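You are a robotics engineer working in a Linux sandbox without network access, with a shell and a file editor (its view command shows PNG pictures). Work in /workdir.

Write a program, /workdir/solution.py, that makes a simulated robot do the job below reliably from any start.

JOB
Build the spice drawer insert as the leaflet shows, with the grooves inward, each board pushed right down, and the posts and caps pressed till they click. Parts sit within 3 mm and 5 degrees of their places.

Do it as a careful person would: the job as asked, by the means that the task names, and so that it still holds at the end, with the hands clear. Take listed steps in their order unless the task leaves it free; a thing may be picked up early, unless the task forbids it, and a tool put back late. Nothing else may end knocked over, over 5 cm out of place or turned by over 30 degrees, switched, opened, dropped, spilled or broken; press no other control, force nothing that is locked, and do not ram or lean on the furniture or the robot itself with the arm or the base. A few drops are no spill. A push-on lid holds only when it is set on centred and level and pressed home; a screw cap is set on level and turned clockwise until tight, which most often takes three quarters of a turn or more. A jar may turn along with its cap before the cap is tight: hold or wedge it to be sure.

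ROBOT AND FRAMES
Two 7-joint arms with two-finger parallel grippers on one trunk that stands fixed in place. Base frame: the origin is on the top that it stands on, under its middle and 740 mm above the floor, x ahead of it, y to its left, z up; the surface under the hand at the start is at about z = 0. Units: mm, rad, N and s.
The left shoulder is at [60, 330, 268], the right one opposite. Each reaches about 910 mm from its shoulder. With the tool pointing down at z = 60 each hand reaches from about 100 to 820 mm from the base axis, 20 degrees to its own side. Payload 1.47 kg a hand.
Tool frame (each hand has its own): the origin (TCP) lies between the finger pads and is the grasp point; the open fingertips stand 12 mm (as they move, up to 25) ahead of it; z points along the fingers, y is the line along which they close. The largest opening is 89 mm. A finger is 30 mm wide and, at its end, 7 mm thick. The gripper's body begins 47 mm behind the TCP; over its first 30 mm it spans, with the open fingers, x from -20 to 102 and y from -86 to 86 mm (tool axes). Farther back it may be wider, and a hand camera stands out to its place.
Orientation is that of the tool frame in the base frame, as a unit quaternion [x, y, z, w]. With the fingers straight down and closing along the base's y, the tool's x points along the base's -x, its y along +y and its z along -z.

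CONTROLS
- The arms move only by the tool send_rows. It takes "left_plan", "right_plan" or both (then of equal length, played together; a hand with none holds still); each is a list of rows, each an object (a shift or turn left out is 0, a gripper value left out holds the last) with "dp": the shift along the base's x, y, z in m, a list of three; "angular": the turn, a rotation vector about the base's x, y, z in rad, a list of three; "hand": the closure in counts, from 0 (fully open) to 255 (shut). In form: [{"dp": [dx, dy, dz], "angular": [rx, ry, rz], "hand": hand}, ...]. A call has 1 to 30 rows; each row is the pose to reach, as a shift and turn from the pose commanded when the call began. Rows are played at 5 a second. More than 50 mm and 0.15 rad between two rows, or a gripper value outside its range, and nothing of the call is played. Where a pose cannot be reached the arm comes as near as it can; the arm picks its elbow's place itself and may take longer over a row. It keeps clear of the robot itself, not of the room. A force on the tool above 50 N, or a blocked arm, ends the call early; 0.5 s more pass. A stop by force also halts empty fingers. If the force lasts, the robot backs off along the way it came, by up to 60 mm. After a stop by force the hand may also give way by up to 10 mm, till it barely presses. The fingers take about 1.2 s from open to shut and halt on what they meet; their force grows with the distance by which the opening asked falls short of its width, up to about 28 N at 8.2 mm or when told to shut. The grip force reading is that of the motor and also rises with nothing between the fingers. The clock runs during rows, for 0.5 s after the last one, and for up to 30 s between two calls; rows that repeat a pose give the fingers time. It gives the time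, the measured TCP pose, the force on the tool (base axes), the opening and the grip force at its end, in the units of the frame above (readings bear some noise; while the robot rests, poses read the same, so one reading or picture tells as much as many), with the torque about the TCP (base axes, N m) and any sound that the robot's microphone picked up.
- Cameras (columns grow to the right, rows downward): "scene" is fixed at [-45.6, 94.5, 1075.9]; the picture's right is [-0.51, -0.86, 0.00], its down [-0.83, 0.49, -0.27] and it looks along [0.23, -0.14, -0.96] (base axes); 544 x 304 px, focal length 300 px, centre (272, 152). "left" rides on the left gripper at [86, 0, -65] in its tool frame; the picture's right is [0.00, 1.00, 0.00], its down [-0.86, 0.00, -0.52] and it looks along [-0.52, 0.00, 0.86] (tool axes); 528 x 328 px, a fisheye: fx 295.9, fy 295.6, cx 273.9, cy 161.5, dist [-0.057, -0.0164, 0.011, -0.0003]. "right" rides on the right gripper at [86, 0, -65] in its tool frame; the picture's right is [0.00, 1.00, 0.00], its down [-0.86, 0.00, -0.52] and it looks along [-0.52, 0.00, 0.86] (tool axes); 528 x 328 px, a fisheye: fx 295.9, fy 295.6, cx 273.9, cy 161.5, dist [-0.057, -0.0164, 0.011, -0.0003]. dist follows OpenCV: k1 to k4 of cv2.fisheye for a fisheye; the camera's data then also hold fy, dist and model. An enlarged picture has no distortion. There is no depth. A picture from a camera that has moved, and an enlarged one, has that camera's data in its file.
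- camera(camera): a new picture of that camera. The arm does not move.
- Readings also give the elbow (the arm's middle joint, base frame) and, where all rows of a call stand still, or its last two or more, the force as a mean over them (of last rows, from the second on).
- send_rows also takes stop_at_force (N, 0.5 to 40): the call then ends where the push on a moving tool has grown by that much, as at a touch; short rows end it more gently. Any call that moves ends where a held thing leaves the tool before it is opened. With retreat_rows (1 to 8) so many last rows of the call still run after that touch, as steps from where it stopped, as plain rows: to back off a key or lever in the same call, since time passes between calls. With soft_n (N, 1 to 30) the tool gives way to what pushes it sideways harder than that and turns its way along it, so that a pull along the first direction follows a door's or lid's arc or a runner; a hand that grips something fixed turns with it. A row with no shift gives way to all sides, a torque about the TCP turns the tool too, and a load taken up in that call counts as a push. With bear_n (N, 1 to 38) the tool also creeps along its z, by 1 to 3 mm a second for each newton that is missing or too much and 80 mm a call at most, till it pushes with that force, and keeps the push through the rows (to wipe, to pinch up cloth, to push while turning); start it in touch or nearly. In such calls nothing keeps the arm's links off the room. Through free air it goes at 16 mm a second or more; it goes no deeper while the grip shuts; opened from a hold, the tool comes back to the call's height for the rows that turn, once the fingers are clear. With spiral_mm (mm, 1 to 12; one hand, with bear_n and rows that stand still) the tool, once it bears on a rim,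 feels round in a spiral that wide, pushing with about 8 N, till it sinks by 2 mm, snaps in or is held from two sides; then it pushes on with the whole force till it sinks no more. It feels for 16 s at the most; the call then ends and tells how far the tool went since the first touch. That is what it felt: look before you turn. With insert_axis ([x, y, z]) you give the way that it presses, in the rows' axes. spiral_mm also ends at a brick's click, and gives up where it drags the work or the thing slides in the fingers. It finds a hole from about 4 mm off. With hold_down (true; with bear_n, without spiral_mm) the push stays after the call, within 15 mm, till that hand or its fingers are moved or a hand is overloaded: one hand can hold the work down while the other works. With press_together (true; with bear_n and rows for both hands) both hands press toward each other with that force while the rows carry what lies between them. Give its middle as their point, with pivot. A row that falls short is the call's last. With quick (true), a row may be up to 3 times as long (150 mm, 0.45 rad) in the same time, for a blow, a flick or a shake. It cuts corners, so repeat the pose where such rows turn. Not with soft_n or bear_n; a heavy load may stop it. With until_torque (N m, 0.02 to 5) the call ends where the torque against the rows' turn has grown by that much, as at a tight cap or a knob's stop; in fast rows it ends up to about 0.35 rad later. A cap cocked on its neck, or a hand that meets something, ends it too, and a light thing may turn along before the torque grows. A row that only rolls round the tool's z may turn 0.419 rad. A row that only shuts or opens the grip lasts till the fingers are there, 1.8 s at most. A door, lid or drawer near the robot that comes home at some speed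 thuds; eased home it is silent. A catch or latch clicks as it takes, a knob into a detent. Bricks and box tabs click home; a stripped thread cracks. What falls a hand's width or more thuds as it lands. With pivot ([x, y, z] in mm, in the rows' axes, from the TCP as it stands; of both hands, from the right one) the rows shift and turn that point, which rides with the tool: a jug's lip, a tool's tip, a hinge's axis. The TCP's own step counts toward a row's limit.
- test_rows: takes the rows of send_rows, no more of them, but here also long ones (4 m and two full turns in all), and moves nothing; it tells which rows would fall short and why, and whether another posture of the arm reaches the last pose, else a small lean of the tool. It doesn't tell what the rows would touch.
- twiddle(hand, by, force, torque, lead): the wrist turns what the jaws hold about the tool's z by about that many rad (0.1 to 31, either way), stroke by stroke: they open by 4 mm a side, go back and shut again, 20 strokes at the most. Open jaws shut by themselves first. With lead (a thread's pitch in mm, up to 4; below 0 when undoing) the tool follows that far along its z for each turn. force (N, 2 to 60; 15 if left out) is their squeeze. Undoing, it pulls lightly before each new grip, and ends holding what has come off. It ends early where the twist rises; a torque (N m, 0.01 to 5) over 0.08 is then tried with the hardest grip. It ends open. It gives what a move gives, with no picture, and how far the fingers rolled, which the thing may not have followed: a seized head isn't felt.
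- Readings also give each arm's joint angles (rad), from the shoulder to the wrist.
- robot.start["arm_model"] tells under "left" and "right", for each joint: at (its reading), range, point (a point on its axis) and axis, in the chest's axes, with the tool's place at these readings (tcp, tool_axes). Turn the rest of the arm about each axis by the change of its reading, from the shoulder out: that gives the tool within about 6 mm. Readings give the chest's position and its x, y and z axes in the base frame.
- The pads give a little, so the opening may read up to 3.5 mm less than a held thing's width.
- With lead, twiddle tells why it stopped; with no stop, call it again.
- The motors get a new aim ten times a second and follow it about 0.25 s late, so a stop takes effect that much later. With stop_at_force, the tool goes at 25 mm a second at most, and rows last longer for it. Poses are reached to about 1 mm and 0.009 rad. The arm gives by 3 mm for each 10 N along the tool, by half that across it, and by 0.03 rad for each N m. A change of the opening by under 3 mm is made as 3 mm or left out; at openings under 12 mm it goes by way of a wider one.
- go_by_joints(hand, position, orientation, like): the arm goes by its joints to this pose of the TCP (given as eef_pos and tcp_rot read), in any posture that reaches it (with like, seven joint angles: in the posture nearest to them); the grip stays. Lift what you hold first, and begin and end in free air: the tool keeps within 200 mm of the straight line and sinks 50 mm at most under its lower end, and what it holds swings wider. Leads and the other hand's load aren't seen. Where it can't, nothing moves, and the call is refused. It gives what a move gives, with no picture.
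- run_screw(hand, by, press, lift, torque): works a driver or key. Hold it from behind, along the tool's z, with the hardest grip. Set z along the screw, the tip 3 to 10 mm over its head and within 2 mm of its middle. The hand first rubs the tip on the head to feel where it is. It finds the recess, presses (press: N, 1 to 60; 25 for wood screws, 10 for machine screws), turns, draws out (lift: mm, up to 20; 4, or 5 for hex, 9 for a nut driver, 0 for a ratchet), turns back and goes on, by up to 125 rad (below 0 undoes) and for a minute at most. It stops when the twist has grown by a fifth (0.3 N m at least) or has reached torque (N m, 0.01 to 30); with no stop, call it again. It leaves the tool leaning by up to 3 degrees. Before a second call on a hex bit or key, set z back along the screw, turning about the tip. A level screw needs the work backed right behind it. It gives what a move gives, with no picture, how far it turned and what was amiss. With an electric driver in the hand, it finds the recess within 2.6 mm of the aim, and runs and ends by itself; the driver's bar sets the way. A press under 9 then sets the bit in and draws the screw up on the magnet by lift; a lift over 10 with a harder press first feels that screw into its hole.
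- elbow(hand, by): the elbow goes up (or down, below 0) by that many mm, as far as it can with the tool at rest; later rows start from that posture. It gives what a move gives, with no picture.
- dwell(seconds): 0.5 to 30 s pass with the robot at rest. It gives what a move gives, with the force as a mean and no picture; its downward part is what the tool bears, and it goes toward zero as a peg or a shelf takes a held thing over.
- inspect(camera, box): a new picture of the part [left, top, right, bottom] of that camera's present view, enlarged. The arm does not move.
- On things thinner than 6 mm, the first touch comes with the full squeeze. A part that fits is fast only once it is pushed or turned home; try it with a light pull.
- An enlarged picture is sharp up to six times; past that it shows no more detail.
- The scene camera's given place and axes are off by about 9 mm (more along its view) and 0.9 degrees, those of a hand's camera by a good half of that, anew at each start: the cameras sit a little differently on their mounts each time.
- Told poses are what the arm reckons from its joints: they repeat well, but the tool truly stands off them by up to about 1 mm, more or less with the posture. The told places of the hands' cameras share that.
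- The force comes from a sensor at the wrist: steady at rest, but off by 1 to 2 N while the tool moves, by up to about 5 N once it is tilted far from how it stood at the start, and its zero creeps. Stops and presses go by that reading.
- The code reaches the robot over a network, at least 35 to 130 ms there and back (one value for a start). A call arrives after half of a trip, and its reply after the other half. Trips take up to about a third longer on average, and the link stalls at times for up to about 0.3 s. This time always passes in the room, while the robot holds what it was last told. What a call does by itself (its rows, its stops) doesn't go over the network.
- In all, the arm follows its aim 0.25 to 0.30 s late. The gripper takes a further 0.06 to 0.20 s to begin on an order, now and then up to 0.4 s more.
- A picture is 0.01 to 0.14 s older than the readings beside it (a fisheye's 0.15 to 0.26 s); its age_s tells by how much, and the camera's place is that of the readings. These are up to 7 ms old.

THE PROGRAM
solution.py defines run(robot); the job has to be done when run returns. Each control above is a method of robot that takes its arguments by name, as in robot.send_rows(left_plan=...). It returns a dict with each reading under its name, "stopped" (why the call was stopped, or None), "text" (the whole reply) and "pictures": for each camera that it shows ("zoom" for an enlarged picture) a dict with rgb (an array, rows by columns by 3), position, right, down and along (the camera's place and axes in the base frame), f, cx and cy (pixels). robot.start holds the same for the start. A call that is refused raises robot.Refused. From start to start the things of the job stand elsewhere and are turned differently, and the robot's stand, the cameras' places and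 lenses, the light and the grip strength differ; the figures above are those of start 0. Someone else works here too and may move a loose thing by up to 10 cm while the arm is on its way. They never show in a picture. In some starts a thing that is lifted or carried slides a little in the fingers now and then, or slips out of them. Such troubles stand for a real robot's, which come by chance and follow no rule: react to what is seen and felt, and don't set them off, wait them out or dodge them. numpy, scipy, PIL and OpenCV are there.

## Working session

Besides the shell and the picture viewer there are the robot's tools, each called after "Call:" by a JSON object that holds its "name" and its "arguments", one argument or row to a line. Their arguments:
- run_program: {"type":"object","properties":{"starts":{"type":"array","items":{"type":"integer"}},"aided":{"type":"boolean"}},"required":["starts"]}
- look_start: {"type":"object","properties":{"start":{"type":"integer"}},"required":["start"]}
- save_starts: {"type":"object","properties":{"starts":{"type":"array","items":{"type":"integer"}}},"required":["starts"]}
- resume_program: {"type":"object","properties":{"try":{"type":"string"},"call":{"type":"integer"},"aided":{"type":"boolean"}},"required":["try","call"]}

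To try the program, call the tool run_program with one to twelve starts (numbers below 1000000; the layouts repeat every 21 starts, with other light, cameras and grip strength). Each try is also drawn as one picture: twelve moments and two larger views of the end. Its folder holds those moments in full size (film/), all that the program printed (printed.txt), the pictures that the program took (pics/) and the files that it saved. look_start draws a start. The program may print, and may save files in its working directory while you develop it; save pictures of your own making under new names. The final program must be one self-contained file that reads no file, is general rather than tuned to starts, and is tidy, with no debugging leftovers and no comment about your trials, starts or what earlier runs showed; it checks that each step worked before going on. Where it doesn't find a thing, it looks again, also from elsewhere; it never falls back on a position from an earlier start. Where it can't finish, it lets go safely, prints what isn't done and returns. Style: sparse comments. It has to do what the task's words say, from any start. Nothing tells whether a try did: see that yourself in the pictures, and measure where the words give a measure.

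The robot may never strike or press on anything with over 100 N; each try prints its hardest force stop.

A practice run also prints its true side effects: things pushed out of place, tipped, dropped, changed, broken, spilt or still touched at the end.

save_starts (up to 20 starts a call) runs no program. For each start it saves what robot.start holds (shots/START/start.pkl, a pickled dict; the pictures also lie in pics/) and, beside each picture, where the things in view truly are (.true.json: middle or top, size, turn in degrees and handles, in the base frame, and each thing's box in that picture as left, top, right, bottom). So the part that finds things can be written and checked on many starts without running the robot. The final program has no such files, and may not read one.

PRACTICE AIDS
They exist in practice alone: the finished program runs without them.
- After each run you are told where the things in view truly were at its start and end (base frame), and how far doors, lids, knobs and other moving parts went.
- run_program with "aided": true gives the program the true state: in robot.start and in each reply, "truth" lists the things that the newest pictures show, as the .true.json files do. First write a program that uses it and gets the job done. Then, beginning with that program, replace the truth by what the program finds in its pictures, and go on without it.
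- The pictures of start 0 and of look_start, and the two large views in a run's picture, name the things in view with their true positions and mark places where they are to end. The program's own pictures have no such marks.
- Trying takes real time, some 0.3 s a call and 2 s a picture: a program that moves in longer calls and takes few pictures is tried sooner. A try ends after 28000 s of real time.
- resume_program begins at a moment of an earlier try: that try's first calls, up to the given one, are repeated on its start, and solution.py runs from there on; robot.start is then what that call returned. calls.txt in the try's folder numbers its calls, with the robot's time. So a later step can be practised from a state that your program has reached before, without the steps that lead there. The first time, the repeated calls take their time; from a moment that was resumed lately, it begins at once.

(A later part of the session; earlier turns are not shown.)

```bash
cd /workdir && wc -l src/*.py && cat mk.sh && cat src/a_core.py
```

```text
  214 src/a_core.py
  257 src/b_see.py
  217 src/c_parts.py
  174 src/c_stray.py
  175 src/d_arm.py
   88 src/e_room.py
  679 src/f_job.py
 1804 total
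#!/bin/bash
cd /workdir; cat src/[a-z]*.py $@ exp/devwrap.py > solution.py; python -m py_compile solution.py; wc -l solution.py
"""Builds the spice drawer insert: posts, sides, dividers and caps, in the leaflet's order."""
import collections
import contextlib
import copy
import functools
import itertools

import cv2
import numpy as np
from scipy.ndimage import gaussian_filter1d
from scipy.spatial.transform import Rotation

DOWN = np.diag([-1.0, 1.0, -1.0])
LENS = np.array([[0.0, -0.8561, -0.5168, 86.2], [1.0, 0.0, 0.0, 0.0],
                 [0.0, -0.5168, 0.8561, -64.6], [0.0, 0.0, 0.0, 1.0]])
MOUNT_PRIOR = (0.5, 0.5, 0.5, 0.25, 0.25, 0.25)
TIP = 25.3


class Trouble(Exception):
    """A step did not go as planned."""


class Short(Trouble):
    """An arm could not follow its path."""


class Lost(Trouble):
    """A part is not where it was last seen."""


# ---------------------------------------------------------------- geometry

def rot(axis, deg):
    return Rotation.from_euler(axis, deg, degrees=True).as_matrix()


def frame(p=(0, 0, 0), R=None):
    T = np.eye(4)
    T[:3, 3] = p
    if R is not None:
        T[:3, :3] = R
    return T


def flat(x, y, yaw=0.0, z=0.0):
    return frame((x, y, z), rot('z', yaw))


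def inv(T):
    return frame(-T[:3, :3].T @ T[:3, 3], T[:3, :3].T)


def apply(T, P):
    return np.asarray(P, float) @ T[:3, :3].T + T[:3, 3]


def moved(T, dx=0.0, dy=0.0, dz=0.0):
    return frame((dx, dy, dz)) @ T


def at_height(T, z):
    return moved(T, dz=z - T[2, 3])


def twist(v):
    """Frame from a shift in mm and a rotation vector in mrad."""
    return frame(v[:3], Rotation.from_rotvec(np.asarray(v[3:6]) / 1000).as_matrix())


def gap(A, B):
    """Shift and rotation vector that take A to B."""
    return B[:3, 3] - A[:3, 3], Rotation.from_matrix(B[:3, :3] @ A[:3, :3].T).as_rotvec()


def near(A, B, mm, deg):
    d, w = gap(A, B)
    return norm(d) <= mm and norm(w) <= np.radians(deg)


def blend(A, B, t):
    d, w = gap(A, B)
    return frame(A[:3, 3] + t * d, Rotation.from_rotvec(t * w).as_matrix() @ A[:3, :3])


def nudged(T, v):
    """T shifted by v[:3] and turned about its own origin by the rotation vector v[3:]."""
    return frame(T[:3, 3] + v[:3], Rotation.from_rotvec(v[3:]).as_matrix() @ T[:3, :3])


def fill(path, step, turn):
    """Poses along a path, after its first one, at most a step and a turn apart."""
    poses = []
    for A, B in zip(path, path[1:]):
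        d, w = gap(A, B)
        n = int(np.ceil(max(norm(d) / step, norm(w) / turn) - 1e-6))
        poses += [blend(A, B, k / n) for k in range(1, n + 1)]
    return poses


def thinned(path, n):
    return [path[k] for k in np.unique(np.linspace(0, len(path) - 1, n).round().astype(int))]


def norm(v):
    return np.linalg.norm(v, axis=-1)


def wrap(deg, period=360.0):
    return (deg + period / 2) % period - period / 2


def yaw_of(T):
    return np.degrees(np.arctan2(T[1, 0], T[0, 0]))


def wrist(yaw, lean=0.0, roll=0.0):
    """Tool axes; a positive lean raises the camera's side, and without a roll the jaws close level."""
    return Rotation.from_euler('ZYX', (yaw, lean, roll), degrees=True).as_matrix() @ DOWN


def wrist_angles(T):
    R = T[:3, :3] @ DOWN
    yaw = np.degrees(np.arctan2(-R[0, 1], R[1, 1]) if abs(R[2, 1]) < abs(R[2, 0]) else np.arctan2(R[1, 0], R[0, 0]))
    R = rot('z', -yaw) @ R
    return np.r_[yaw, np.degrees(np.arctan2(-R[(2, 1), (0, 2)], R[(0, 1), (0, 1)]))]


def eye_pose(eye, yaw, lean):
    R = wrist(yaw, lean)
    return frame(np.asarray(eye, float) - R @ LENS[:3, 3], R)


def view_pose(point, dist, yaw, lean, above=6.0):
    """Tool pose from which the point shows a little above the picture's middle."""
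    R = wrist(yaw, lean)
    a = np.radians(above)
    return frame(np.asarray(point, float) - R @ apply(LENS, (0, -dist * np.sin(a), dist * np.cos(a))), R)


def within(T, P, a, b):
    q = apply(inv(T), P)
    return (np.abs(q[..., 0]) < a) & (np.abs(q[..., 1]) < b)


def box(lo, hi):
    lo, hi = np.array(lo, float), np.array(hi, float)
    return frame((lo + hi) / 2), np.abs(hi - lo) / 2


def posed(T, boxes):
    return [(T @ B, half) for B, half in boxes]


def skin(boxes, step):
    """Points on the faces of the boxes."""
    points = []
    for T, half in boxes:
        P = np.stack(np.meshgrid(*(np.linspace(-h, h, int(2 * h / step) + 2) for h in half)), -1).reshape(-1, 3)
        points.append(apply(T, P[(np.abs(P) > half - 1e-6).any(1)]))
    return np.concatenate(points)


def inside(P, boxes, grow=0.0):
    """Which points lie in one of the boxes."""
    out = np.zeros(P.shape[:-1], bool)
    for T, half in boxes:
        out |= (np.abs(apply(inv(T), P)) < half + grow).all(-1)
    return out


def hidden(eye, P, boxes, grow=0.0):
    """Which points lie behind one of the boxes as seen from the eye."""
    out = np.zeros(P.shape[:-1], bool)
    for T, half in boxes:
        o = (eye - T[:3, 3]) @ T[:3, :3]
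        d = (P - eye) @ T[:3, :3]
        d = np.where(np.abs(d) < 1e-9, 1e-9, d)
        a, b = (-half - grow - o) / d, (half + grow - o) / d
        near, far = np.minimum(a, b).max(-1), np.maximum(a, b).min(-1)
        out |= (near < far) & (far > 0) & (near < 1)
    return out


def tip_reach(width):
    return float(np.interp(width, [0, 25, 47, 68, 89], [24.6, TIP, 23.6, 19.2, 12.3]))


def finger_boxes(width):
    tip, y, boxes = tip_reach(width), width / 2, []
    for s in (1, -1):
        boxes += [box((-16.5, s * y, tip - 42), (16.5, s * (y + 7), tip)),
                  box((-8, s * y, tip - 42), (8, s * (y + 13), tip - 11)),
                  box((-17, s * y, tip - 62), (17, s * (y + 19), tip - 36)),
                  box((-17, s * y, tip - 95), (17, s * min(y + 53, 87), tip - 58))]
    return boxes


def hand_boxes(width):
    """The fingers, the gripper, its camera and the wrist."""
    return finger_boxes(width) + [box((-30, -56, -62), (30, 56, -35)), box((-41, -56, -152), (41, 56, -60)),
                                  box((-60, -25, -118), (-30, 25, -73)), box((38, -30, -125), (116, 30, -62)),
                                  box((60, -30, -62), (104, 30, -44)), box((-46, -46, -292), (46, 46, -150))]


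@functools.lru_cache
def hand_points(width):
    boxes = hand_boxes(width)
    return np.r_[skin(boxes[:8], 7), skin(boxes[8:-1], 10), skin(boxes[-1:], 16)]


RING = np.array([rot('z', a) @ ((76, 0, -247) + rot('y', b) @ (52, 0, 0)) for a in range(0, 360, 8) for b in range(0, 360, 20)])
```

```bash
cd /workdir && cat src/b_see.py
```

```text
# ---------------------------------------------------------------- pictures

class Camera:
    """What is learnt about a hand camera: how it sits on its mount and how it shows the table's colour."""

    def __init__(self):
        self.mount = np.zeros(6)
        self.table = None


class View:
    """A hand camera's picture, with the tool pose that it was taken from."""

    def __init__(self, pic, camera, width):
        self.rgb = np.asarray(pic['rgb'], np.float32)
        u, _, v = np.linalg.svd(np.array([pic['right'], pic['down'], pic['along']], float).T)
        self.told = frame(pic['position'], u @ v)
        self.tool = self.told @ inv(LENS)
        self.dist = pic.get('dist') if pic.get('model') == 'fisheye' else None
        self.f = np.array([pic['f'], pic.get('fy') or pic['f']], float)
        self.c = np.array([pic['cx'], pic['cy']], float) - (0.0 if self.dist is None else 0.45)
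        self.size = np.array(self.rgb.shape[1::-1])
        self.blockers = posed(self.tool, finger_boxes(width))
        self.camera, self.maps = camera, {}
        if camera.table is None:
            camera.table = self.table_colour()

    @property
    def cam(self):
        return self.told @ twist(self.camera.mount)

    @property
    def eye(self):
        return self.cam[:3, 3]

    def px(self, P, cam=None):
        cam = self.cam if cam is None else cam
        q = (np.asarray(P, float) - cam[:3, 3]) @ cam[:3, :3]
        if self.dist is None:
            return self.c + self.f * q[..., :2] / np.maximum(q[..., 2:], 1e-3)
        r = np.maximum(np.hypot(q[..., 0], q[..., 1]), 1e-9)
        a = np.minimum(np.arctan2(r, q[..., 2]), 1.5)
        k, a2 = self.dist, a * a
        a = a * (1 + a2 * (k[0] + a2 * (k[1] + a2 * (k[2] + a2 * k[3]))))
        return self.c + self.f * q[..., :2] * (a / r)[..., None]

    def inside(self, uv, margin=1.0):
        ok = ((uv >= margin) & (uv <= self.size - 1 - margin)).all(-1)
        return ok if self.dist is None else ok & (norm(uv - self.c) < 285 - margin)

    def shows(self, P, margin=1.0, grow=2.0):
        P = np.asarray(P, float)
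        return self.inside(self.px(P), margin) & ~hidden(self.eye, P, self.blockers, grow)

    def sample(self, image, uv):
        shape = uv.shape[:-1]
        uv = uv.reshape(-1, 2).astype(np.float32)
        n = len(uv)
        uv = np.concatenate([uv, np.zeros((1024 - n % 1024, 2), np.float32)]).reshape(-1, 1024, 2)
        out = cv2.remap(image, uv, None, cv2.INTER_LINEAR, borderMode=cv2.BORDER_REPLICATE)
        return out.reshape((-1,) + image.shape[2:])[:n].reshape(shape + image.shape[2:])

    def mean(self, kind, P):
        """The mean of a map over those of the points that show."""
        P = np.asarray(P, float).reshape(-1, 3)
        P = P[self.shows(P)]
        return float(self.sample(self[kind], self.px(P)).mean()) if len(P) else np.nan

    def table_colour(self):
        P = grid((0, 600, -700, 380), 8.0, 0.0)
        c = np.log(self.sample(cv2.blur(self.rgb, (3, 3)), self.px(P))[self.shows(P)] + 2)
        c = c[c[:, 1] > np.percentile(c[:, 1], 25)]
        red = c[:, 0] - c[:, 1]
        return np.exp(np.median(c[np.abs(red - np.percentile(red, 15)) < 0.06], 0)).astype(np.float32)

    def __getitem__(self, kind):
        """A map of the picture, with the colours taken relative to the table's."""
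        if not self.maps:
            rel = (self.rgb + 2) / self.camera.table
            r, g, b = np.log(cv2.GaussianBlur(rel, (0, 0), 0.7 if self.dist is not None else 1.5)).transpose(2, 0, 1)
            wood, grey = ramp(r - b, 0.14, 0.32), ramp((r + b) / 2 - g, 0.05, 0.14)
            table = (1 - wood) * (1 - grey)
            level = np.median(g[table > 0.8]) if (table > 0.8).mean() > 0.05 else 0.0
            dark, redness = ramp(level - g, 0.35, 0.7), r - g - 0.2 * (g - level)
            r, g, b = (rel / np.exp(level)).transpose(2, 0, 1)
            self.maps = dict(wood=wood, table=table, metal=grey * (1 - wood) * (1 - dark), black=grey * (1 - wood) * dark,
                             bright=0.55 * r + 0.35 * g + 0.1 * b, timber=r - 0.75 * b, steel=3 * (b - 0.85 * g),
                             shade=-(r + g + b) / 3, pale=wood * (1 - dark), redness=redness, colour=np.dstack([r, g, b]))
        return np.ascontiguousarray(self.maps[kind], np.float32)


def ramp(x, lo, hi):
    return np.clip((x - lo) / (hi - lo), 0, 1)


def grid(area, res, z):
    x, y = np.meshgrid(np.arange(area[0], area[1], res), np.arange(area[2], area[3], res))
    return np.stack([x, y, np.full_like(x, z)], -1)


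def around(T, r):
    return T[0, 3] - r, T[0, 3] + r, T[1, 3] - r, T[1, 3] + r


def rect(a, b, x=0.0, y=0.0):
    return np.array([(x - a, y - b), (x + a, y - b), (x + a, y + b), (x - a, y + b)], float)


def disc(r, n=24):
    a = np.arange(n) * 2 * np.pi / n
    return r * np.c_[np.cos(a), np.sin(a)]


def stencil(polygons, yaw, res, half):
    size = 2 * half + 1
    fine = np.zeros((4 * size, 4 * size), np.uint8)
    for p in polygons:
        uv = 4 * (p @ rot('z', yaw)[:2, :2].T / res + half) + 1.5
        cv2.fillPoly(fine, [np.round(16 * uv).astype(np.int32)], 255, shift=4)
    return cv2.resize(fine, (size, size), interpolation=cv2.INTER_AREA).astype(np.float32) / 255


def match(image, seen, P, cores, rims, yaws, apart, count=1):
    """Places on a level grid where the image is high within all cores and low in all rims, as (score, pose)."""
    res = P[0, 1, 0] - P[0, 0, 0]
    half = int(max(norm(p).max() for p in cores + rims) / res) + 1
    seen = seen.astype(np.float32)
    best, turn = np.full(seen.shape, -1.0), np.zeros(seen.shape)

    def mean(kernel, unseen):
        weight = cv2.filter2D(seen, -1, kernel / kernel.sum(), borderType=cv2.BORDER_CONSTANT)
        total = cv2.filter2D(image * seen, -1, kernel / kernel.sum(), borderType=cv2.BORDER_CONSTANT)
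        return np.where(weight > 0.5, total / np.maximum(weight, 0.5), unseen)

    for yaw in yaws:
        outside = 1 - stencil(cores, yaw, res, half)
        score = (np.min([mean(stencil([p], yaw, res, half), -9) for p in cores], 0)
                 - np.max([mean(stencil([p], yaw, res, half) * outside, 9) for p in rims], 0))
        turn, best = np.where(score > best, yaw, turn), np.maximum(score, best)
    found = []
    for _ in range(count):
        k = np.unravel_index(best.argmax(), best.shape)
        if best[k] > 0:
            found.append((float(best[k]), flat(P[k][0], P[k][1], turn[k], P[k][2])))
        best[norm(P[..., :2] - P[k][:2]) < apart] = -1
    return found


def scan(view, kind, area, res, z, *args):
    P = grid(area, res, z)
    return match(view.sample(view[kind], view.px(P)), view.shows(P), P, *args)


class Outline:
    """Points on a thing's edges, with the edge's direction and the side on which the picture is higher."""

    def __init__(self, kind):
        self.kind = kind
        self.P, self.along, self.high = np.zeros((3, 0, 3))

    def line(self, a, b, high, step, trim=0.0):
        a, b = np.array(a, float), np.array(b, float)
        length = norm(b - a)
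        n = max(1, round((length - 2 * trim) / step))
        t = trim + (np.arange(n) + 0.5) * (length - 2 * trim) / n
        along = np.tile((b - a) / length, (n, 1))
        self.P = np.r_[self.P, a + t[:, None] * along]
        self.along, self.high = np.r_[self.along, along], np.r_[self.high, np.tile(high, (n, 1))]
        return self

    def loop(self, polygon, z, step, sign=1, trim=0.0, skip=()):
        """The edges of a level, anticlockwise polygon; the picture is higher inside it if the sign is positive."""
        for k, (a, b) in enumerate(zip(polygon, np.roll(polygon, -1, 0))):
            if k not in skip:
                self.line((*a, z), (*b, z), sign * np.array([a[1] - b[1], b[0] - a[0], 0]) / norm(b - a), step, trim)
        return self


def silhouette(kind, corners, eye):
    """The outline of a convex body as seen from the eye; the picture is higher inside it."""
    middle = corners.mean(0)
    axes = np.linalg.svd((middle - eye)[None])[2]
    q = (corners - eye) @ axes.T
    rim = corners[cv2.convexHull((q[:, 1:] / q[:, :1]).astype(np.float32), returnPoints=False)[:, 0]]
    outline = Outline(kind)
    for a, b in zip(rim, np.roll(rim, -1, 0)):
        n = np.cross(b - a, a - eye)
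        outline.line(a, b, n * np.sign(n @ (middle - a)) / norm(n), 1.5)
    return outline


def find_edges(view, outline, T, reach, blockers=()):
    """Looks for each edge point within reach (mm) of its expected place.

    Gives the points tried, which of them were found, where in the picture, the normals there and pixels per mm.
    """
    P = apply(T, outline.P)
    uv = view.px(P)
    tried = np.flatnonzero(view.shows(P, 4, 1.0) & ~hidden(view.eye, P, blockers, 0.8))
    P, uv = P[tried], uv[tried]
    t = view.px(P + 0.1 * outline.along[tried] @ T[:3, :3].T) - uv
    t /= norm(t)[:, None] + 1e-9
    n = np.c_[-t[:, 1], t[:, 0]]
    scale = ((view.px(P + 0.1 * outline.high[tried] @ T[:3, :3].T) - uv) * n).sum(1) / 0.1
    n, scale = n * np.sign(scale)[:, None], np.abs(scale)
    radius = np.clip(reach * scale, 1.5, 45)
    s = np.arange(-radius.max(initial=2) - 4, radius.max(initial=2) + 4, 0.5)
    xy = uv[:, None, None] + s[:, None, None] * n[:, None, None] + np.arange(-2.0, 3)[:, None] * t[:, None, None]
    slope = 2 * gaussian_filter1d(view.sample(view[outline.kind], xy).mean(2), 2 if view.dist is not None else 3, 1, order=1)
    slope = norm(slope) if outline.kind == 'colour' else slope
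    peak = (slope >= np.roll(slope, 1, 1)) & (slope >= np.roll(slope, -1, 1)) & (np.abs(s) <= radius[:, None])
    k = (peak * np.sqrt(np.maximum(slope, 0)) * (1 - 0.5 * (s / radius[:, None]) ** 2)).argmax(1).clip(1, len(s) - 2)
    i = np.arange(len(k))
    a, b, c = slope[i, k - 1], slope[i, k], slope[i, k + 1]
    at = uv + n * (s[k] + 0.25 * np.clip((a - c) / np.minimum(a - 2 * b + c, -1e-9), -1, 1))[:, None]
    return tried, peak[i, k] & (b > 0.012) & view.inside(at, 2), at, n, scale


def fit(views, outline, T, free, reaches, blockers=(), camera=None):
    """Moves a thing (and the mount of a camera, if given) until its edges meet those in the pictures.

    The free motions are indices into its own shift and turn. Gives the pose and the share of edge points that agree.
    """
    free, share = list(free), 0.0
    for reach in reaches:
        seen = [(view, *find_edges(view, outline, T, reach, blockers)) for view in views]
        if sum(ok.sum() for _, _, ok, *_ in seen) < 8:
            return T, 0.0

        def placed(x):
            v = np.zeros(6)
            v[free] = x[:len(free)]
            return T @ twist(v)

        def misses(x):
            out, Q = [], apply(placed(x), outline.P)
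            for view, tried, ok, at, n, scale in seen:
                cam = view.told @ twist(x[-6:]) if camera else view.cam
                miss = ((view.px(Q[tried[ok]], cam) - at[ok]) * n[ok]).sum(1)
                out.append(miss / np.maximum(0.25 * reach * scale[ok], 0.4))
            return np.concatenate(out)

        x = np.r_[np.zeros(len(free)), camera.mount if camera else []]
        prior = np.r_[np.where(np.array(free) < 3, 0.5 / reach, 0.007), MOUNT_PRIOR if camera else []] ** 2
        miss = misses(x)
        J = np.stack([(misses(x + step) - miss) / 0.01 for step in 0.01 * np.eye(len(x))], 1)
        for k in range(8):
            Jw = J / (1 + (miss / max(1, 4 - k)) ** 2)[:, None]
            x = x - np.linalg.solve(Jw.T @ J + np.diag(prior), Jw.T @ miss + prior * x)
            miss = misses(x)
        T = placed(x)
        if camera:
            camera.mount = x[-6:]
        share = (np.abs(miss) < 2).sum() / sum(len(tried) for _, tried, *_ in seen)
    return T, share
```

```bash
cd /workdir && cat src/c_parts.py
```

```text
# ---------------------------------------------------------------- the parts

LEVEL = (0, 1, 5)
SOCKETS = np.array([(135, 95), (-135, 95), (-135, -95), (135, -95)], float)
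BASE_TOP = 12.0
BASE_BODY = [box((-150, -110, -BASE_TOP), (150, 110, 0)), box((-128, -88, -1), (128, 88, 0))]

BASE_EDGES = Outline('bright').loop(rect(150, 110), 0, 5, trim=2).loop(rect(128, 88), 0.3, 5, -1, trim=2)
for corner in SOCKETS:
    BASE_EDGES.loop(rect(6.4, 6.4, *corner), 0, 2.2, -1, trim=2)

Grasp = collections.namedtuple('Grasp', 'cost pose width opening')


def spot_base(view):
    found = scan(view, 'pale', (-60, 700, -560, 200), 5.0, BASE_TOP, [rect(150, 110)], [rect(168, 128)], range(0, 180, 3), 100)
    return found[0][1] if found and found[0][0] > 0.45 else None


def pinch(point, yaw, lean):
    """The tool pose that has the middle of the pads at the point."""
    R = wrist(yaw, lean)
    return frame(point - 12 * R[:, 2], R)


def low_pinch(x, yaw, lean, tip=TIP):
    """The tool pose that takes a low thing at x with the pads' ends, just clear of what it lies on."""
    R = wrist(yaw, lean)
    T = frame((x, 0, 0) - R @ (-9 * np.clip(lean / 30, -1, 1), 0, tip - 7), R)
    return moved(T, dz=1.5 - apply(T, (-16 * np.sign(lean), 0, tip))[2])


class Thing:
    def __init__(self, kind, pose, doubt=0):
        self.kind, self.pose, self.doubt = kind, pose, doubt


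class Board:
    """A kind of board. Its frame lies in the middle of the top edge, with x along it and y out of the grooved face."""
    hands = dict(left=4, right=0)

    def __init__(self, name, length, thick, height, holds, grooves=(), slots=(), slotted=1):
        self.name, self.length, self.width, self.height = name, length, thick, height
        self.grooves, self.slots, self.slotted = grooves, slots, slotted
        a, b = length / 2, thick / 2
        self.body = [box((-a, -b, -height), (a, b, 0))]
        self.rest = frame((0, 0, height))
        self.turns = [flat(0, 0, yaw) for yaw in ((0,) if grooves else (0, 180))]
        self.grasps = [Grasp(cost + abs(lean) / 5, flat(0, 0, yaw) @ pinch((-x, 0, -10), 0, lean), thick, thick + 16)
                       for cost, x in holds for lean in (0, 15, -15, 30) for yaw in ((0, 180) if grooves else (0,))]
        self.map = 'bright' if grooves else 'timber'
        self.plain = Outline(self.map).loop(rect(a, b), 0, 4, trim=1, skip=(1, 3)).loop(rect(a, b), 0, 0.5, trim=1, skip=(0, 2))
        self.edges = Outline(self.map)
        ends = [-a] + [x + s * 4.2 for x in slots for s in (-1, 1) if slotted > 0] + [a]
        for x0, x1 in zip(ends[::2], ends[1::2]):
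            top = rect((x1 - x0) / 2, b, (x0 + x1) / 2)
            self.edges.loop(top, 0, 0.6, trim=1, skip=(0, 2)).loop(top, 0, 2.5, trim=1, skip=(1, 2, 3) if grooves else (1, 3))
        if grooves:
            ends = [-a] + [x + s * 4.2 for x in grooves for s in (-1, 1)] + [a]
            for x0, x1 in zip(ends[::2], ends[1::2]):
                self.edges.line((x0, b, 0), (x1, b, 0), (0, -1, 0), 2.5, 1)
            for x in grooves:
                self.edges.loop(rect(4.2, 1.5, x, b - 1.5), 0, 0.4, -1, trim=0.7, skip=(2,))
        self.held = copy.copy(self.edges)
        self.held.kind = 'colour'

    def steps(self, view, T, shifts, margin):
        """How much the top's colour changes at either end, for each shift along the board; nan where an end is hidden."""
        x = np.add.outer(shifts, np.outer((1, -1), self.length / 2 + np.array([-6 - margin, -3 - margin, -margin, margin, 14, 18])))
        P = apply(T, x[..., None] * (1, 0, 0))
        colours = view.sample(view['colour'], view.px(P))
        steps = norm(colours[:, :, 3:] - np.median(colours[:, :, :3], 2, keepdims=True)).min(2)
        return np.where(view.shows(P, 3).all(2), steps, np.nan)

    def spot(self, view, strip):
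        """The pose of a board whose top is that strip, or None."""
        line = grid((-70, 70, 0, 1), 4.0, 0.0)
        if (view.mean('redness', apply(strip, line)) < 0.37) != bool(self.grooves):
            return None
        shifts = np.arange(60 - self.length / 2, self.length / 2 - 60)
        steps = gaussian_filter1d(np.nan_to_num(self.steps(view, strip, shifts, 2.0).min(1)), 1.5)
        return self.measure(view, strip @ frame((shifts[steps.argmax()], 0, 0)), 0.83) if steps.max() > 0.1 else None

    def measure(self, view, T, least=0.6):
        """The pose of the upright board, turned so that its grooves fit, or None."""
        T, _ = fit([view], self.plain if self.grooves else self.edges, T, LEVEL, (4, 2, 1.2))
        if self.grooves:
            notches = 0.0
            for x, s in itertools.product(self.grooves, (1, -1)):
                notch = grid((x - 1.5, x + 1.6, s * 2.7 - 0.5, s * 2.7 + 0.6), 0.5, 0.0)
                before, at, after = (view.mean('bright', apply(T, notch + (dx, 0, 0))) for dx in (-9, 0, 9))
                notches += s * np.nan_to_num(before + after - 2 * at)
            if abs(notches) < 0.5:
                return None
            T = T @ flat(0, 0, 0 if notches > 0 else 180)
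        T, share = fit([view], self.edges, T, LEVEL, (2.5, 1.5, 1))
        steps = self.steps(view, T, [0], 3.5)
        return T if share > least and (steps > 0.12).any() and not (steps < 0.12).any() else None


LONG_SIDE = Board('long side', 256, 8, 55, ((0, 0), (2, 25), (2, -40)), grooves=(-67.5, 0, 67.5))
SHORT_SIDE = Board('short side', 176, 8, 55, ((0, 12), (2, 35), (3, -20)), grooves=(-31.7, 31.7))
LONG_DIVIDER = Board('long divider', 266, 5, 50, ((0, 0), (2, 25)), slots=(-67.5, 0, 67.5))
SHORT_DIVIDER = Board('short divider', 186, 5, 50, ((0, 8), (2, 0)), slots=(-31.7, 31.7), slotted=-1)
BOARDS = LONG_SIDE, SHORT_SIDE, LONG_DIVIDER, SHORT_DIVIDER


def spot_strips(view, area, known):
    """Frames on long narrow strips of wood at the height of a board's top, other than the known boxes."""
    P = grid(area, 2.0, 52.0)
    image = view.sample(view['timber'], view.px(P))
    image = cv2.morphologyEx(cv2.GaussianBlur(image, (0, 0), 0.7), cv2.MORPH_TOPHAT, np.ones((7, 7)))
    free = cv2.erode((view.shows(P) & ~hidden(view.eye, P, known, 2)).astype(np.uint8), np.ones((5, 5)))
    image = np.sqrt(image) * free * view.sample(view['wood'], view.px(P))
    size, peaks, strips = int(norm(image.shape)), [], []
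    for yaw in range(180):
        M = cv2.getRotationMatrix2D((image.shape[1] / 2, image.shape[0] / 2), yaw, 1)
        M[:, 2] += (size - np.array(image.shape[::-1])) / 2
        scores, back = cv2.blur(cv2.warpAffine(image, M, (size, size)), (81, 3)), cv2.invertAffineTransform(M)
        peaks += [(scores[v, u], yaw, *(P[0, 0, :2] + 2 * back @ (u, v, 1))) for v, u in enumerate(scores.argmax(1)) if scores[v, u] > 0.2]
    for _, yaw, x, y in sorted(peaks, reverse=True):
        if len(strips) < 12 and not any(within(T, (x, y, 0), 130, 14) for T in strips):
            strips.append(flat(x, y, yaw, 52))
    return strips


def spot_boards(view, area, base, known, kinds):
    """The upright boards within the area."""
    found = []
    for strip, kind in itertools.product(spot_strips(view, area, known), kinds):
        z = kind.height + base[2, 3] * within(base, strip[:3, 3], 150, 110)
        T = kind.spot(view, moved(strip, *((strip[:3, 3] - view.eye) * (z - 52) / (52 - view.eye[2]))))
        if T is not None:
            found.append(Thing(kind, T))
    return found


class Small:
    """A post or a cap in one of its attitudes. Its frame lies under its middle, on what it rests on."""
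    hands, rest = dict(left=3, right=0), np.eye(4)

    def spot(self, view, area, floor=0.0, count=6, res=2.0, yaws=None):
        found = scan(view, self.map, area, res, floor + self.top, self.cores, self.rims, yaws or self.yaws, self.apart, count)
        return [(score, at_height(T, floor)) for score, T in found if score > self.least]

    def corners(self, T, grow):
        return apply(T, skin([(B, half + grow) for B, half in self.body], 100))


class Standing(Small):
    """A post on its tenon."""
    name, map, width, top, apart, least = 'post', 'metal', 22, 67, 25, 0.45
    body = [box((-11, -11, 11), (11, 11, 67)), box((-6, -6, 0), (6, 6, 11)), box((-4, -4, 67), (4, 4, 75))]
    cores = [rect(4, 4)] + [rect(2.5, 2.5, x, y) for x in (8, -8) for y in (8, -8)]
    rims = [rect(2, 13, x, 0) for x in (16, -16)] + [rect(13, 2, 0, y) for y in (16, -16)]
    yaws, rim, give = range(0, 90, 10), 11, 8
    turns = [flat(0, 0, yaw) for yaw in range(0, 360, 90)]
    grasps = [Grasp(abs(lean) / 12, pinch((0, 0, 50), 0, lean), 22, 38) for lean in (0, 15, -15, 30, -30, 45)]
    edges = Outline('steel')
    for x, y in rect(7.85, 7.85):
        edges.loop(rect(2.9, 2.9, x, y), 67, 0.5, trim=1)

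    def measure(self, view, T):
        T, _ = fit([view], self.edges, T, LEVEL, (2.5, 1.5, 1), posed(T, self.body[2:]))
        Q, share = fit([view], self.edges, T, (0, 1, 2, 5), (1, 1), posed(T, self.body[2:]))
        return None if share < 0.6 else Q if near(T, Q, 4, 3) else T


class Lying(Small):
    """A post on its side, with x toward its stud."""
    name, map, width, top, apart, least = 'post', 'metal', 22, 20, 30, 0.6
    body = [box((-26, -11, 0), (29, 11, 22)), box((-37, -6, 5), (37, 6, 17))]
    cores = [rect(14, 10, x) for x in (-14, 14)]
    rims = [rect(30, 3, 0, y) for y in (22, -22)] + [rect(3, 14, x, 0) for x in (47, -47)]
    yaws = range(0, 180, 10)
    turns, hands = [np.eye(4)], dict(left=0.5, right=0)
    upright = frame((11, 0, 37), rot('y', -90))
    grasps = [Grasp(cost + extra, low_pinch(12, yaw, lean), 22, opening) for extra, opening in ((0, 42), (2, 32))
              for cost, yaw, lean in ((0, 180, -30), (1, 180, -22), (3, 180, -14), (1, 0, 52), (2, 0, 60), (2, 0, 45))]
    grasps += [Grasp(abs(lean) / 12 + extra, low_pinch(0, yaw, lean), 22, opening) for extra, opening in ((1, 42), (3, 32))
               for yaw, lean in ((0, 0), (180, 0), (0, 25), (180, 25), (180, 50), (180, 60), (0, -15), (0, -30))]
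    grasps += [Grasp(6 + abs(lean) / 12, low_pinch(0, yaw, lean, tip_reach(75)), 75, 87)
               for yaw in (90, -90) for lean in (0, 15, -15, 30, -30, -36, 45, 55, 62)]
    edges = Outline('steel').loop(rect(5.5, 5.6, -31.5), 16.8, 0.5, trim=1, skip=(1,))
    for y in (7.85, -7.85):
        edges.loop(rect(27.4, 2.9, 1.5, y), 22, 0.5, trim=1, skip=(0, 2))
        edges.line((-25, np.sign(y) * 10.75, 22), (28, np.sign(y) * 10.75, 22), (0, -np.sign(y), 0), 2.5)

    def spot(self, view, *args):
        tenon = grid((-36, -29.9, -5, 5.1), 1.0, 14.0)
        return [(score, max((T, T @ flat(0, 0, 180)), key=lambda Q: np.nan_to_num(view.mean('steel', apply(Q, tenon)))))
                for score, T in super().spot(view, *args)]

    def measure(self, view, T):
        rails = [box((-24.5, -9, 0), (27.5, 9, 20))]
        fits = [fit([view], self.edges, Q, LEVEL, (4, 2.5, 1.5, 0.8, 0.6), posed(Q, rails)) for Q in (T, T @ flat(0, 0, 180))]
        (_, worse), (T, share) = sorted(fits, key=lambda f: f[1])
        return T if share > max(0.6, worse + 0.08) else None


class Cap(Small):
    name, map, width, top, apart, least = 'cap', 'black', 27, 11, 25, 0.5
    body = [box((-13, -13, 0), (13, 13, 15))]
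    cores, rims, yaws, rim, give = [disc(11)], [disc(22)], (0,), 8, 3
    turns = [flat(0, 0, yaw) for yaw in range(0, 360, 15)]
    grasps = [Grasp(abs(lean) / 12 + extra, low_pinch(0, 0, lean), 27, opening)
              for extra, opening in ((0, 43), (2, 35)) for lean in (0, 15, -15, 30, -30, 45)]
    shape = np.concatenate([np.c_[disc(r, 48), np.full(48, z)] for r, z in ((13.5, 0), (13.5, 11), (10.5, 15))])

    def measure(self, view, T):
        T, share = fit([view], silhouette('shade', self.shape, apply(inv(T), view.eye)), T, (0, 1), (4, 2.5, 1.5, 0.8))
        return T if share > 0.6 else None


STANDING, LYING, CAP = Standing(), Lying(), Cap()
```

```bash
cd /workdir && cat src/c_stray.py
```

```text
# ---------------------------------------------------------------- boards that have fallen

def box_edges(half, counts):
    """Points along a box's edges, the edges' directions, and the signs of the two faces that meet there."""
    rows = []
    for (axis, count), s, t in itertools.product(enumerate(counts), (1, -1), (1, -1)):
        along, signs = np.eye(3)[axis], np.insert((s, t), axis, 0)
        rows += [((signs + along * ((2 * k + 1) / count - 1)) * half, along, signs) for k in range(count)]
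    return np.array(rows).transpose(1, 0, 2)


class Traces:
    """The edges in a view that belong to none of the known boxes, as vectors at twice the angle of their normals."""

    def __init__(self, view, known):
        self.view, self.known = view, known + view.blockers
        P = np.concatenate([apply(T, box_edges(half, (1.5 * half).astype(int))[0]) for T, half in self.known])
        uv = view.px(P[~hidden(view.eye, P, self.known, -1)])
        self.free = np.ones(view.rgb.shape[:2], np.float32)
        self.free[tuple(uv[view.inside(uv)].round().astype(int).T[::-1])] = 0
        self.free = cv2.erode(self.free, np.ones((4, 4)))
        self.tones = np.log(view['colour'] + 0.04) @ np.array([[0.3, 0.5, 0.2], [1.5, -1.5, 0], [0, 1.5, -1.5]]).T
        dy, dx = np.gradient(cv2.GaussianBlur(self.tones, (0, 0), 0.5), axis=(0, 1))
        strength = np.hypot(norm(dx), norm(dy)) + 1e-6
        ridge = self.free * (strength / cv2.dilate(strength, np.ones((3, 3)))) ** 6 / (strength ** 2 + 0.045 ** 2)
        edges = np.dstack([ridge * (dx * dx - dy * dy).sum(2), ridge * 2 * (dx * dy).sum(2), self.free]).astype(np.float32)
        self.maps = {sharp: cv2.GaussianBlur(edges, (0, 0), blur) * np.float32((gain, gain, 1))
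                     for sharp, blur, gain in ((True, 0.7, 2), (False, 2, 4))}

    def support(self, P, along, sharp=False):
        """How well edges at the points that run that way fit, and how much each point counts."""
        uv = self.view.px(P)
        t = self.view.px(P + along) - uv
        u, v = np.moveaxis(t / (norm(t)[..., None] + 1e-9), -1, 0)
        a, b, free = np.moveaxis(self.view.sample(self.maps[sharp], uv), -1, 0)
        shown = self.view.inside(uv, 3)
        return shown * np.clip(a * (v * v - u * u) - 2 * b * u * v, -0.5, 1), shown * (0.4 + 0.6 * free)

    def segments(self):
        """Long straight edges of wood, as the pairs of points where their ends' rays meet the table."""
        view, found = self.view, []
        P = grid(around(frame(view.eye - view.cam[:3, 2] * view.eye[2] / min(view.cam[2, 2], -0.5)), 250), 1.0, 0.0)
        uv = view.px(P)
        wanted = cv2.dilate(view.sample(view['wood'], uv), np.ones((7, 7))) * view.sample(self.free, uv) * view.inside(uv, 4)
        tones = view.sample(self.tones, uv)
        for tone in (60 * tones[..., 0] + 170, 100 * tones[..., 2] + 90):
            lines = cv2.createLineSegmentDetector(scale=0.6).detect(np.clip(tone, 0, 255).astype(np.uint8))[0]
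            for a, b in np.reshape([] if lines is None else lines, (-1, 2, 2)):
                u, v = np.linspace(a, b, 12).clip(0, len(P) - 1).astype(int).T
                if norm(b - a) > 40 and wanted[v, u].mean() > 0.55:
                    found.append(P[0, 0] + np.c_[[a, b], (0, 0)])
        return found


def spot_edges(traces, relief):
    """Straight edges in space that the views agree on and that stand clear of the relief, the best first."""
    heights, share, found = np.arange(2, 125, 5.0), np.linspace(0.05, 0.95, 8)[:, None], []
    for trace in traces:
        eye = trace.view.eye
        for ends in trace.segments():
            a, b = (end + np.outer(heights / eye[2], eye - end) for end in ends)
            i, j = np.nonzero(np.abs(np.subtract.outer(heights, heights)) < 0.5 * norm(ends[1] - ends[0]))
            step = (b[j] - a[i])[:, None]
            P = a[i, None] + share * step
            fits, weights = sum(np.array(other.support(P, step / 100)).sum(2) * (other is not trace) for other in traces)
            scores = fits / (weights + 6)
            k = scores.argmax()
            if scores[k] > 0.3 and (relief.depths(P[k], 2) < 0).mean() > 0.4:
                found.append((scores[k] * norm(step[k, 0]) ** 0.5, a[i[k]], b[j[k]]))
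    edges = []
    for _, a, b in sorted(found, key=lambda f: -f[0]):
        if not any(norm(np.cross([a - c, b - c], d - c)).max() < 4 * norm(d - c) for c, d in edges):
            edges.append((a, b))
    return edges


def lengthwise(middle, x):
    """The frame that has its x that way and its y level."""
    x = x / norm(x)
    y = np.cross((0, 0, 1), x) / norm(x[:2])
    return frame(middle, np.c_[x, y, np.cross(x, y)])


class Slab:
    """The shape of a board about its middle, by which it is found in any attitude."""

    def __init__(self, board):
        self.board, self.half = board, board.body[0][1]
        self.P, self.along, self.signs = box_edges(self.half, (10, 0, 4))
        self.face = grid((-0.9, 0.91, -0.7, 0.71), 0.45, 0.0)[..., (0, 2, 1)].reshape(-1, 3) * self.half

    def rate(self, traces, poses, sharp=False):
        """How well the views show the board at each of the poses; all but the first only count as near that one."""
        R, p = np.swapaxes(poses[:, :3, :3], 1, 2), poses[:, None, :3, 3]
        P, along, face = self.P @ R + p, self.along @ R, self.face @ R + p
        total, weight = np.zeros((2, *P.shape[:2]))
        for trace in traces:
            view, (fits, counts) = trace.view, trace.support(P, along, sharp)
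            shown = (((view.eye - p) @ poses[:, :3, :3] - self.P) * self.signs).max(2) > 0
            if sharp:
                shown &= ~hidden(view.eye, P[0], trace.known, -2)
            uv = view.px(face)
            bare = (view.sample(view['table'], uv) * view.inside(uv)).mean(1, keepdims=True)
            total, weight = total + shown * (fits - 2 * bare * counts), weight + shown * counts
        rims = [self.signs[:, axis] == s for axis in (2, 0) for s in (1, -1)]
        return np.dot((0.3, 0.3, 0.2, 0.2), [total[:, k].sum(1) / (weight[:, k].sum(1) + k.sum() / 3) for k in rims])

    def refine(self, traces, T, spread=(3, 3, 3, 100, 25, 25)):
        """The best rating near the pose, and where it is."""
        random = np.random.default_rng(0)
        for k in range(10):
            line = lengthwise(T[:3, 3], T[:3, 0])
            steps = random.normal(size=(100, 6)) * spread * 0.75 ** k * (np.arange(100) > 0)[:, None]
            scores = self.rate(traces, np.array([line @ twist(v) for v in steps]) @ inv(line) @ T, k > 2)
            T = line @ twist(steps[scores.argsort()[-5:]].mean(0)) @ inv(line) @ T
        return self.rate(traces, T[None], True)[0], T

    def guess(self, traces, a, b):
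        """The best rating and pose of the board with one of its long edges on the line from a to b."""
        line, play = lengthwise((a + b) / 2, b - a), max(self.half[0] - norm(b - a) / 2, 0) + 8
        poses = np.array([line @ frame(R=rot('x', roll)) @ frame(self.half * (0, side, -1)) for roll in range(-135, 136, 9) for side in (1, -1)])
        poses = np.concatenate([frame(line[:3, 0] * shift) @ poses for shift in np.arange(-play, play + 1, 4)])
        traces = sorted(traces, key=lambda trace: norm(trace.view.px(line[:3, 3]) - trace.view.c))[:7]
        scores = self.rate(traces, poses) - (poses[:, 2, 3] - np.abs(poses[:, 2, :3]) @ self.half < -5)
        return scores.max(), poses[scores.argmax()], traces

    def slots(self, traces, T):
        """How well the views that face the board show its slots."""
        P, total = np.array([(x + dx, 0, self.board.slotted * z) for x in self.board.slots for dx in (3, -3) for z in (7, 12, 17, 22)]), 0
        for trace in traces:
            eye = apply(inv(T), trace.view.eye)
            fits = trace.support(apply(T, P + (0, np.sign(eye[1]) * self.half[1], 0)), T[:3, 2])[0]
            total += fits.clip(0).sum() * ramp(abs(eye[1]) / norm(eye), 0.25, 0.5)
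        return total

    def spot(self, traces, edges):
        """The rating and the pose of the board that shows best on any of the edges."""
        guesses = sorted((self.guess(traces, *edge) for edge in edges[:16]), key=lambda guess: -guess[0])
        found = [(*self.refine(close, T), close) for _, T, close in guesses[:5]]
        found = [(rating, T, close) for rating, T, close in found if inside(apply(T, 0.8 * self.face), close[0].known).mean() < 0.2]
        log('spot', self.board.name, len(edges), [round(float(f[0]), 2) for f in found])
        if not found:
            return 0, None
        _, T, close = max(found, key=lambda f: f[0])
        rating, T = self.refine(close, T, (2, 1.5, 1.5, 50, 12, 12))
        log('slots', [round(float(self.slots(traces, Q)), 1) for Q in (T, T @ frame(R=rot('x', 180)))] if self.board.slots else '')
        T = max((T, T @ frame(R=rot('x', 180))), key=lambda Q: 3 * Q[2, 2] + (self.slots(traces, Q) if self.board.slots else 0))
        return rating, T @ inv(self.board.body[0][0])


class Fallen:
    """A board as it has come to lie: steep, and then taken by its faces, or flat, and then taken by its long edges."""
    hands, turns = dict(left=0, right=1), [np.eye(4)]

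    def __init__(self, board, T):
        self.board, self.name, self.body, self.width, self.grasps = board, 'fallen ' + board.name, board.body, board.width, []
        middle, half = board.body[0]
        line = inv(T) @ lengthwise(apply(T, middle[:3, 3]), T[:3, 0])
        _, y, z = apply(inv(line), skin(board.body, 2)).T
        self.steep = abs(line[2, 2]) > 0.7
        for cost, tips in ((0, z.max() - 23), (2, z.max() - 16), (5, z.max() - 11)) if self.steep else ((0, z.min() + 2.5),):
            span = y[z > tips]
            for x, yaw, lean, room in itertools.product(np.linspace(-1, 1, 9), (0, 180), (0, 15, -15, 30), (16, 9)):
                opening = np.ptp(span) + room
                tool = low_pinch(x * (half[0] - 14), yaw, lean, tip_reach(opening))
                tool = line @ moved(tool, 0, (span.max() + span.min()) / 2, tips - 1.5)
                self.grasps.append(Grasp(cost + abs(x) + abs(lean) / 6 + 16 / room, tool, np.ptp(span), opening))

    def measure(self, view, T, known):
        rating, Q = Slab(self.board).refine([Traces(view, known)], T @ self.body[0][0], (2, 3, 0, 0, 0, 15))
        log('measure', round(rating, 2), inv(T @ self.body[0][0])[:3] @ Q[:, 3])
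        return Q @ inv(self.body[0][0]) if rating > 0.12 else None
```

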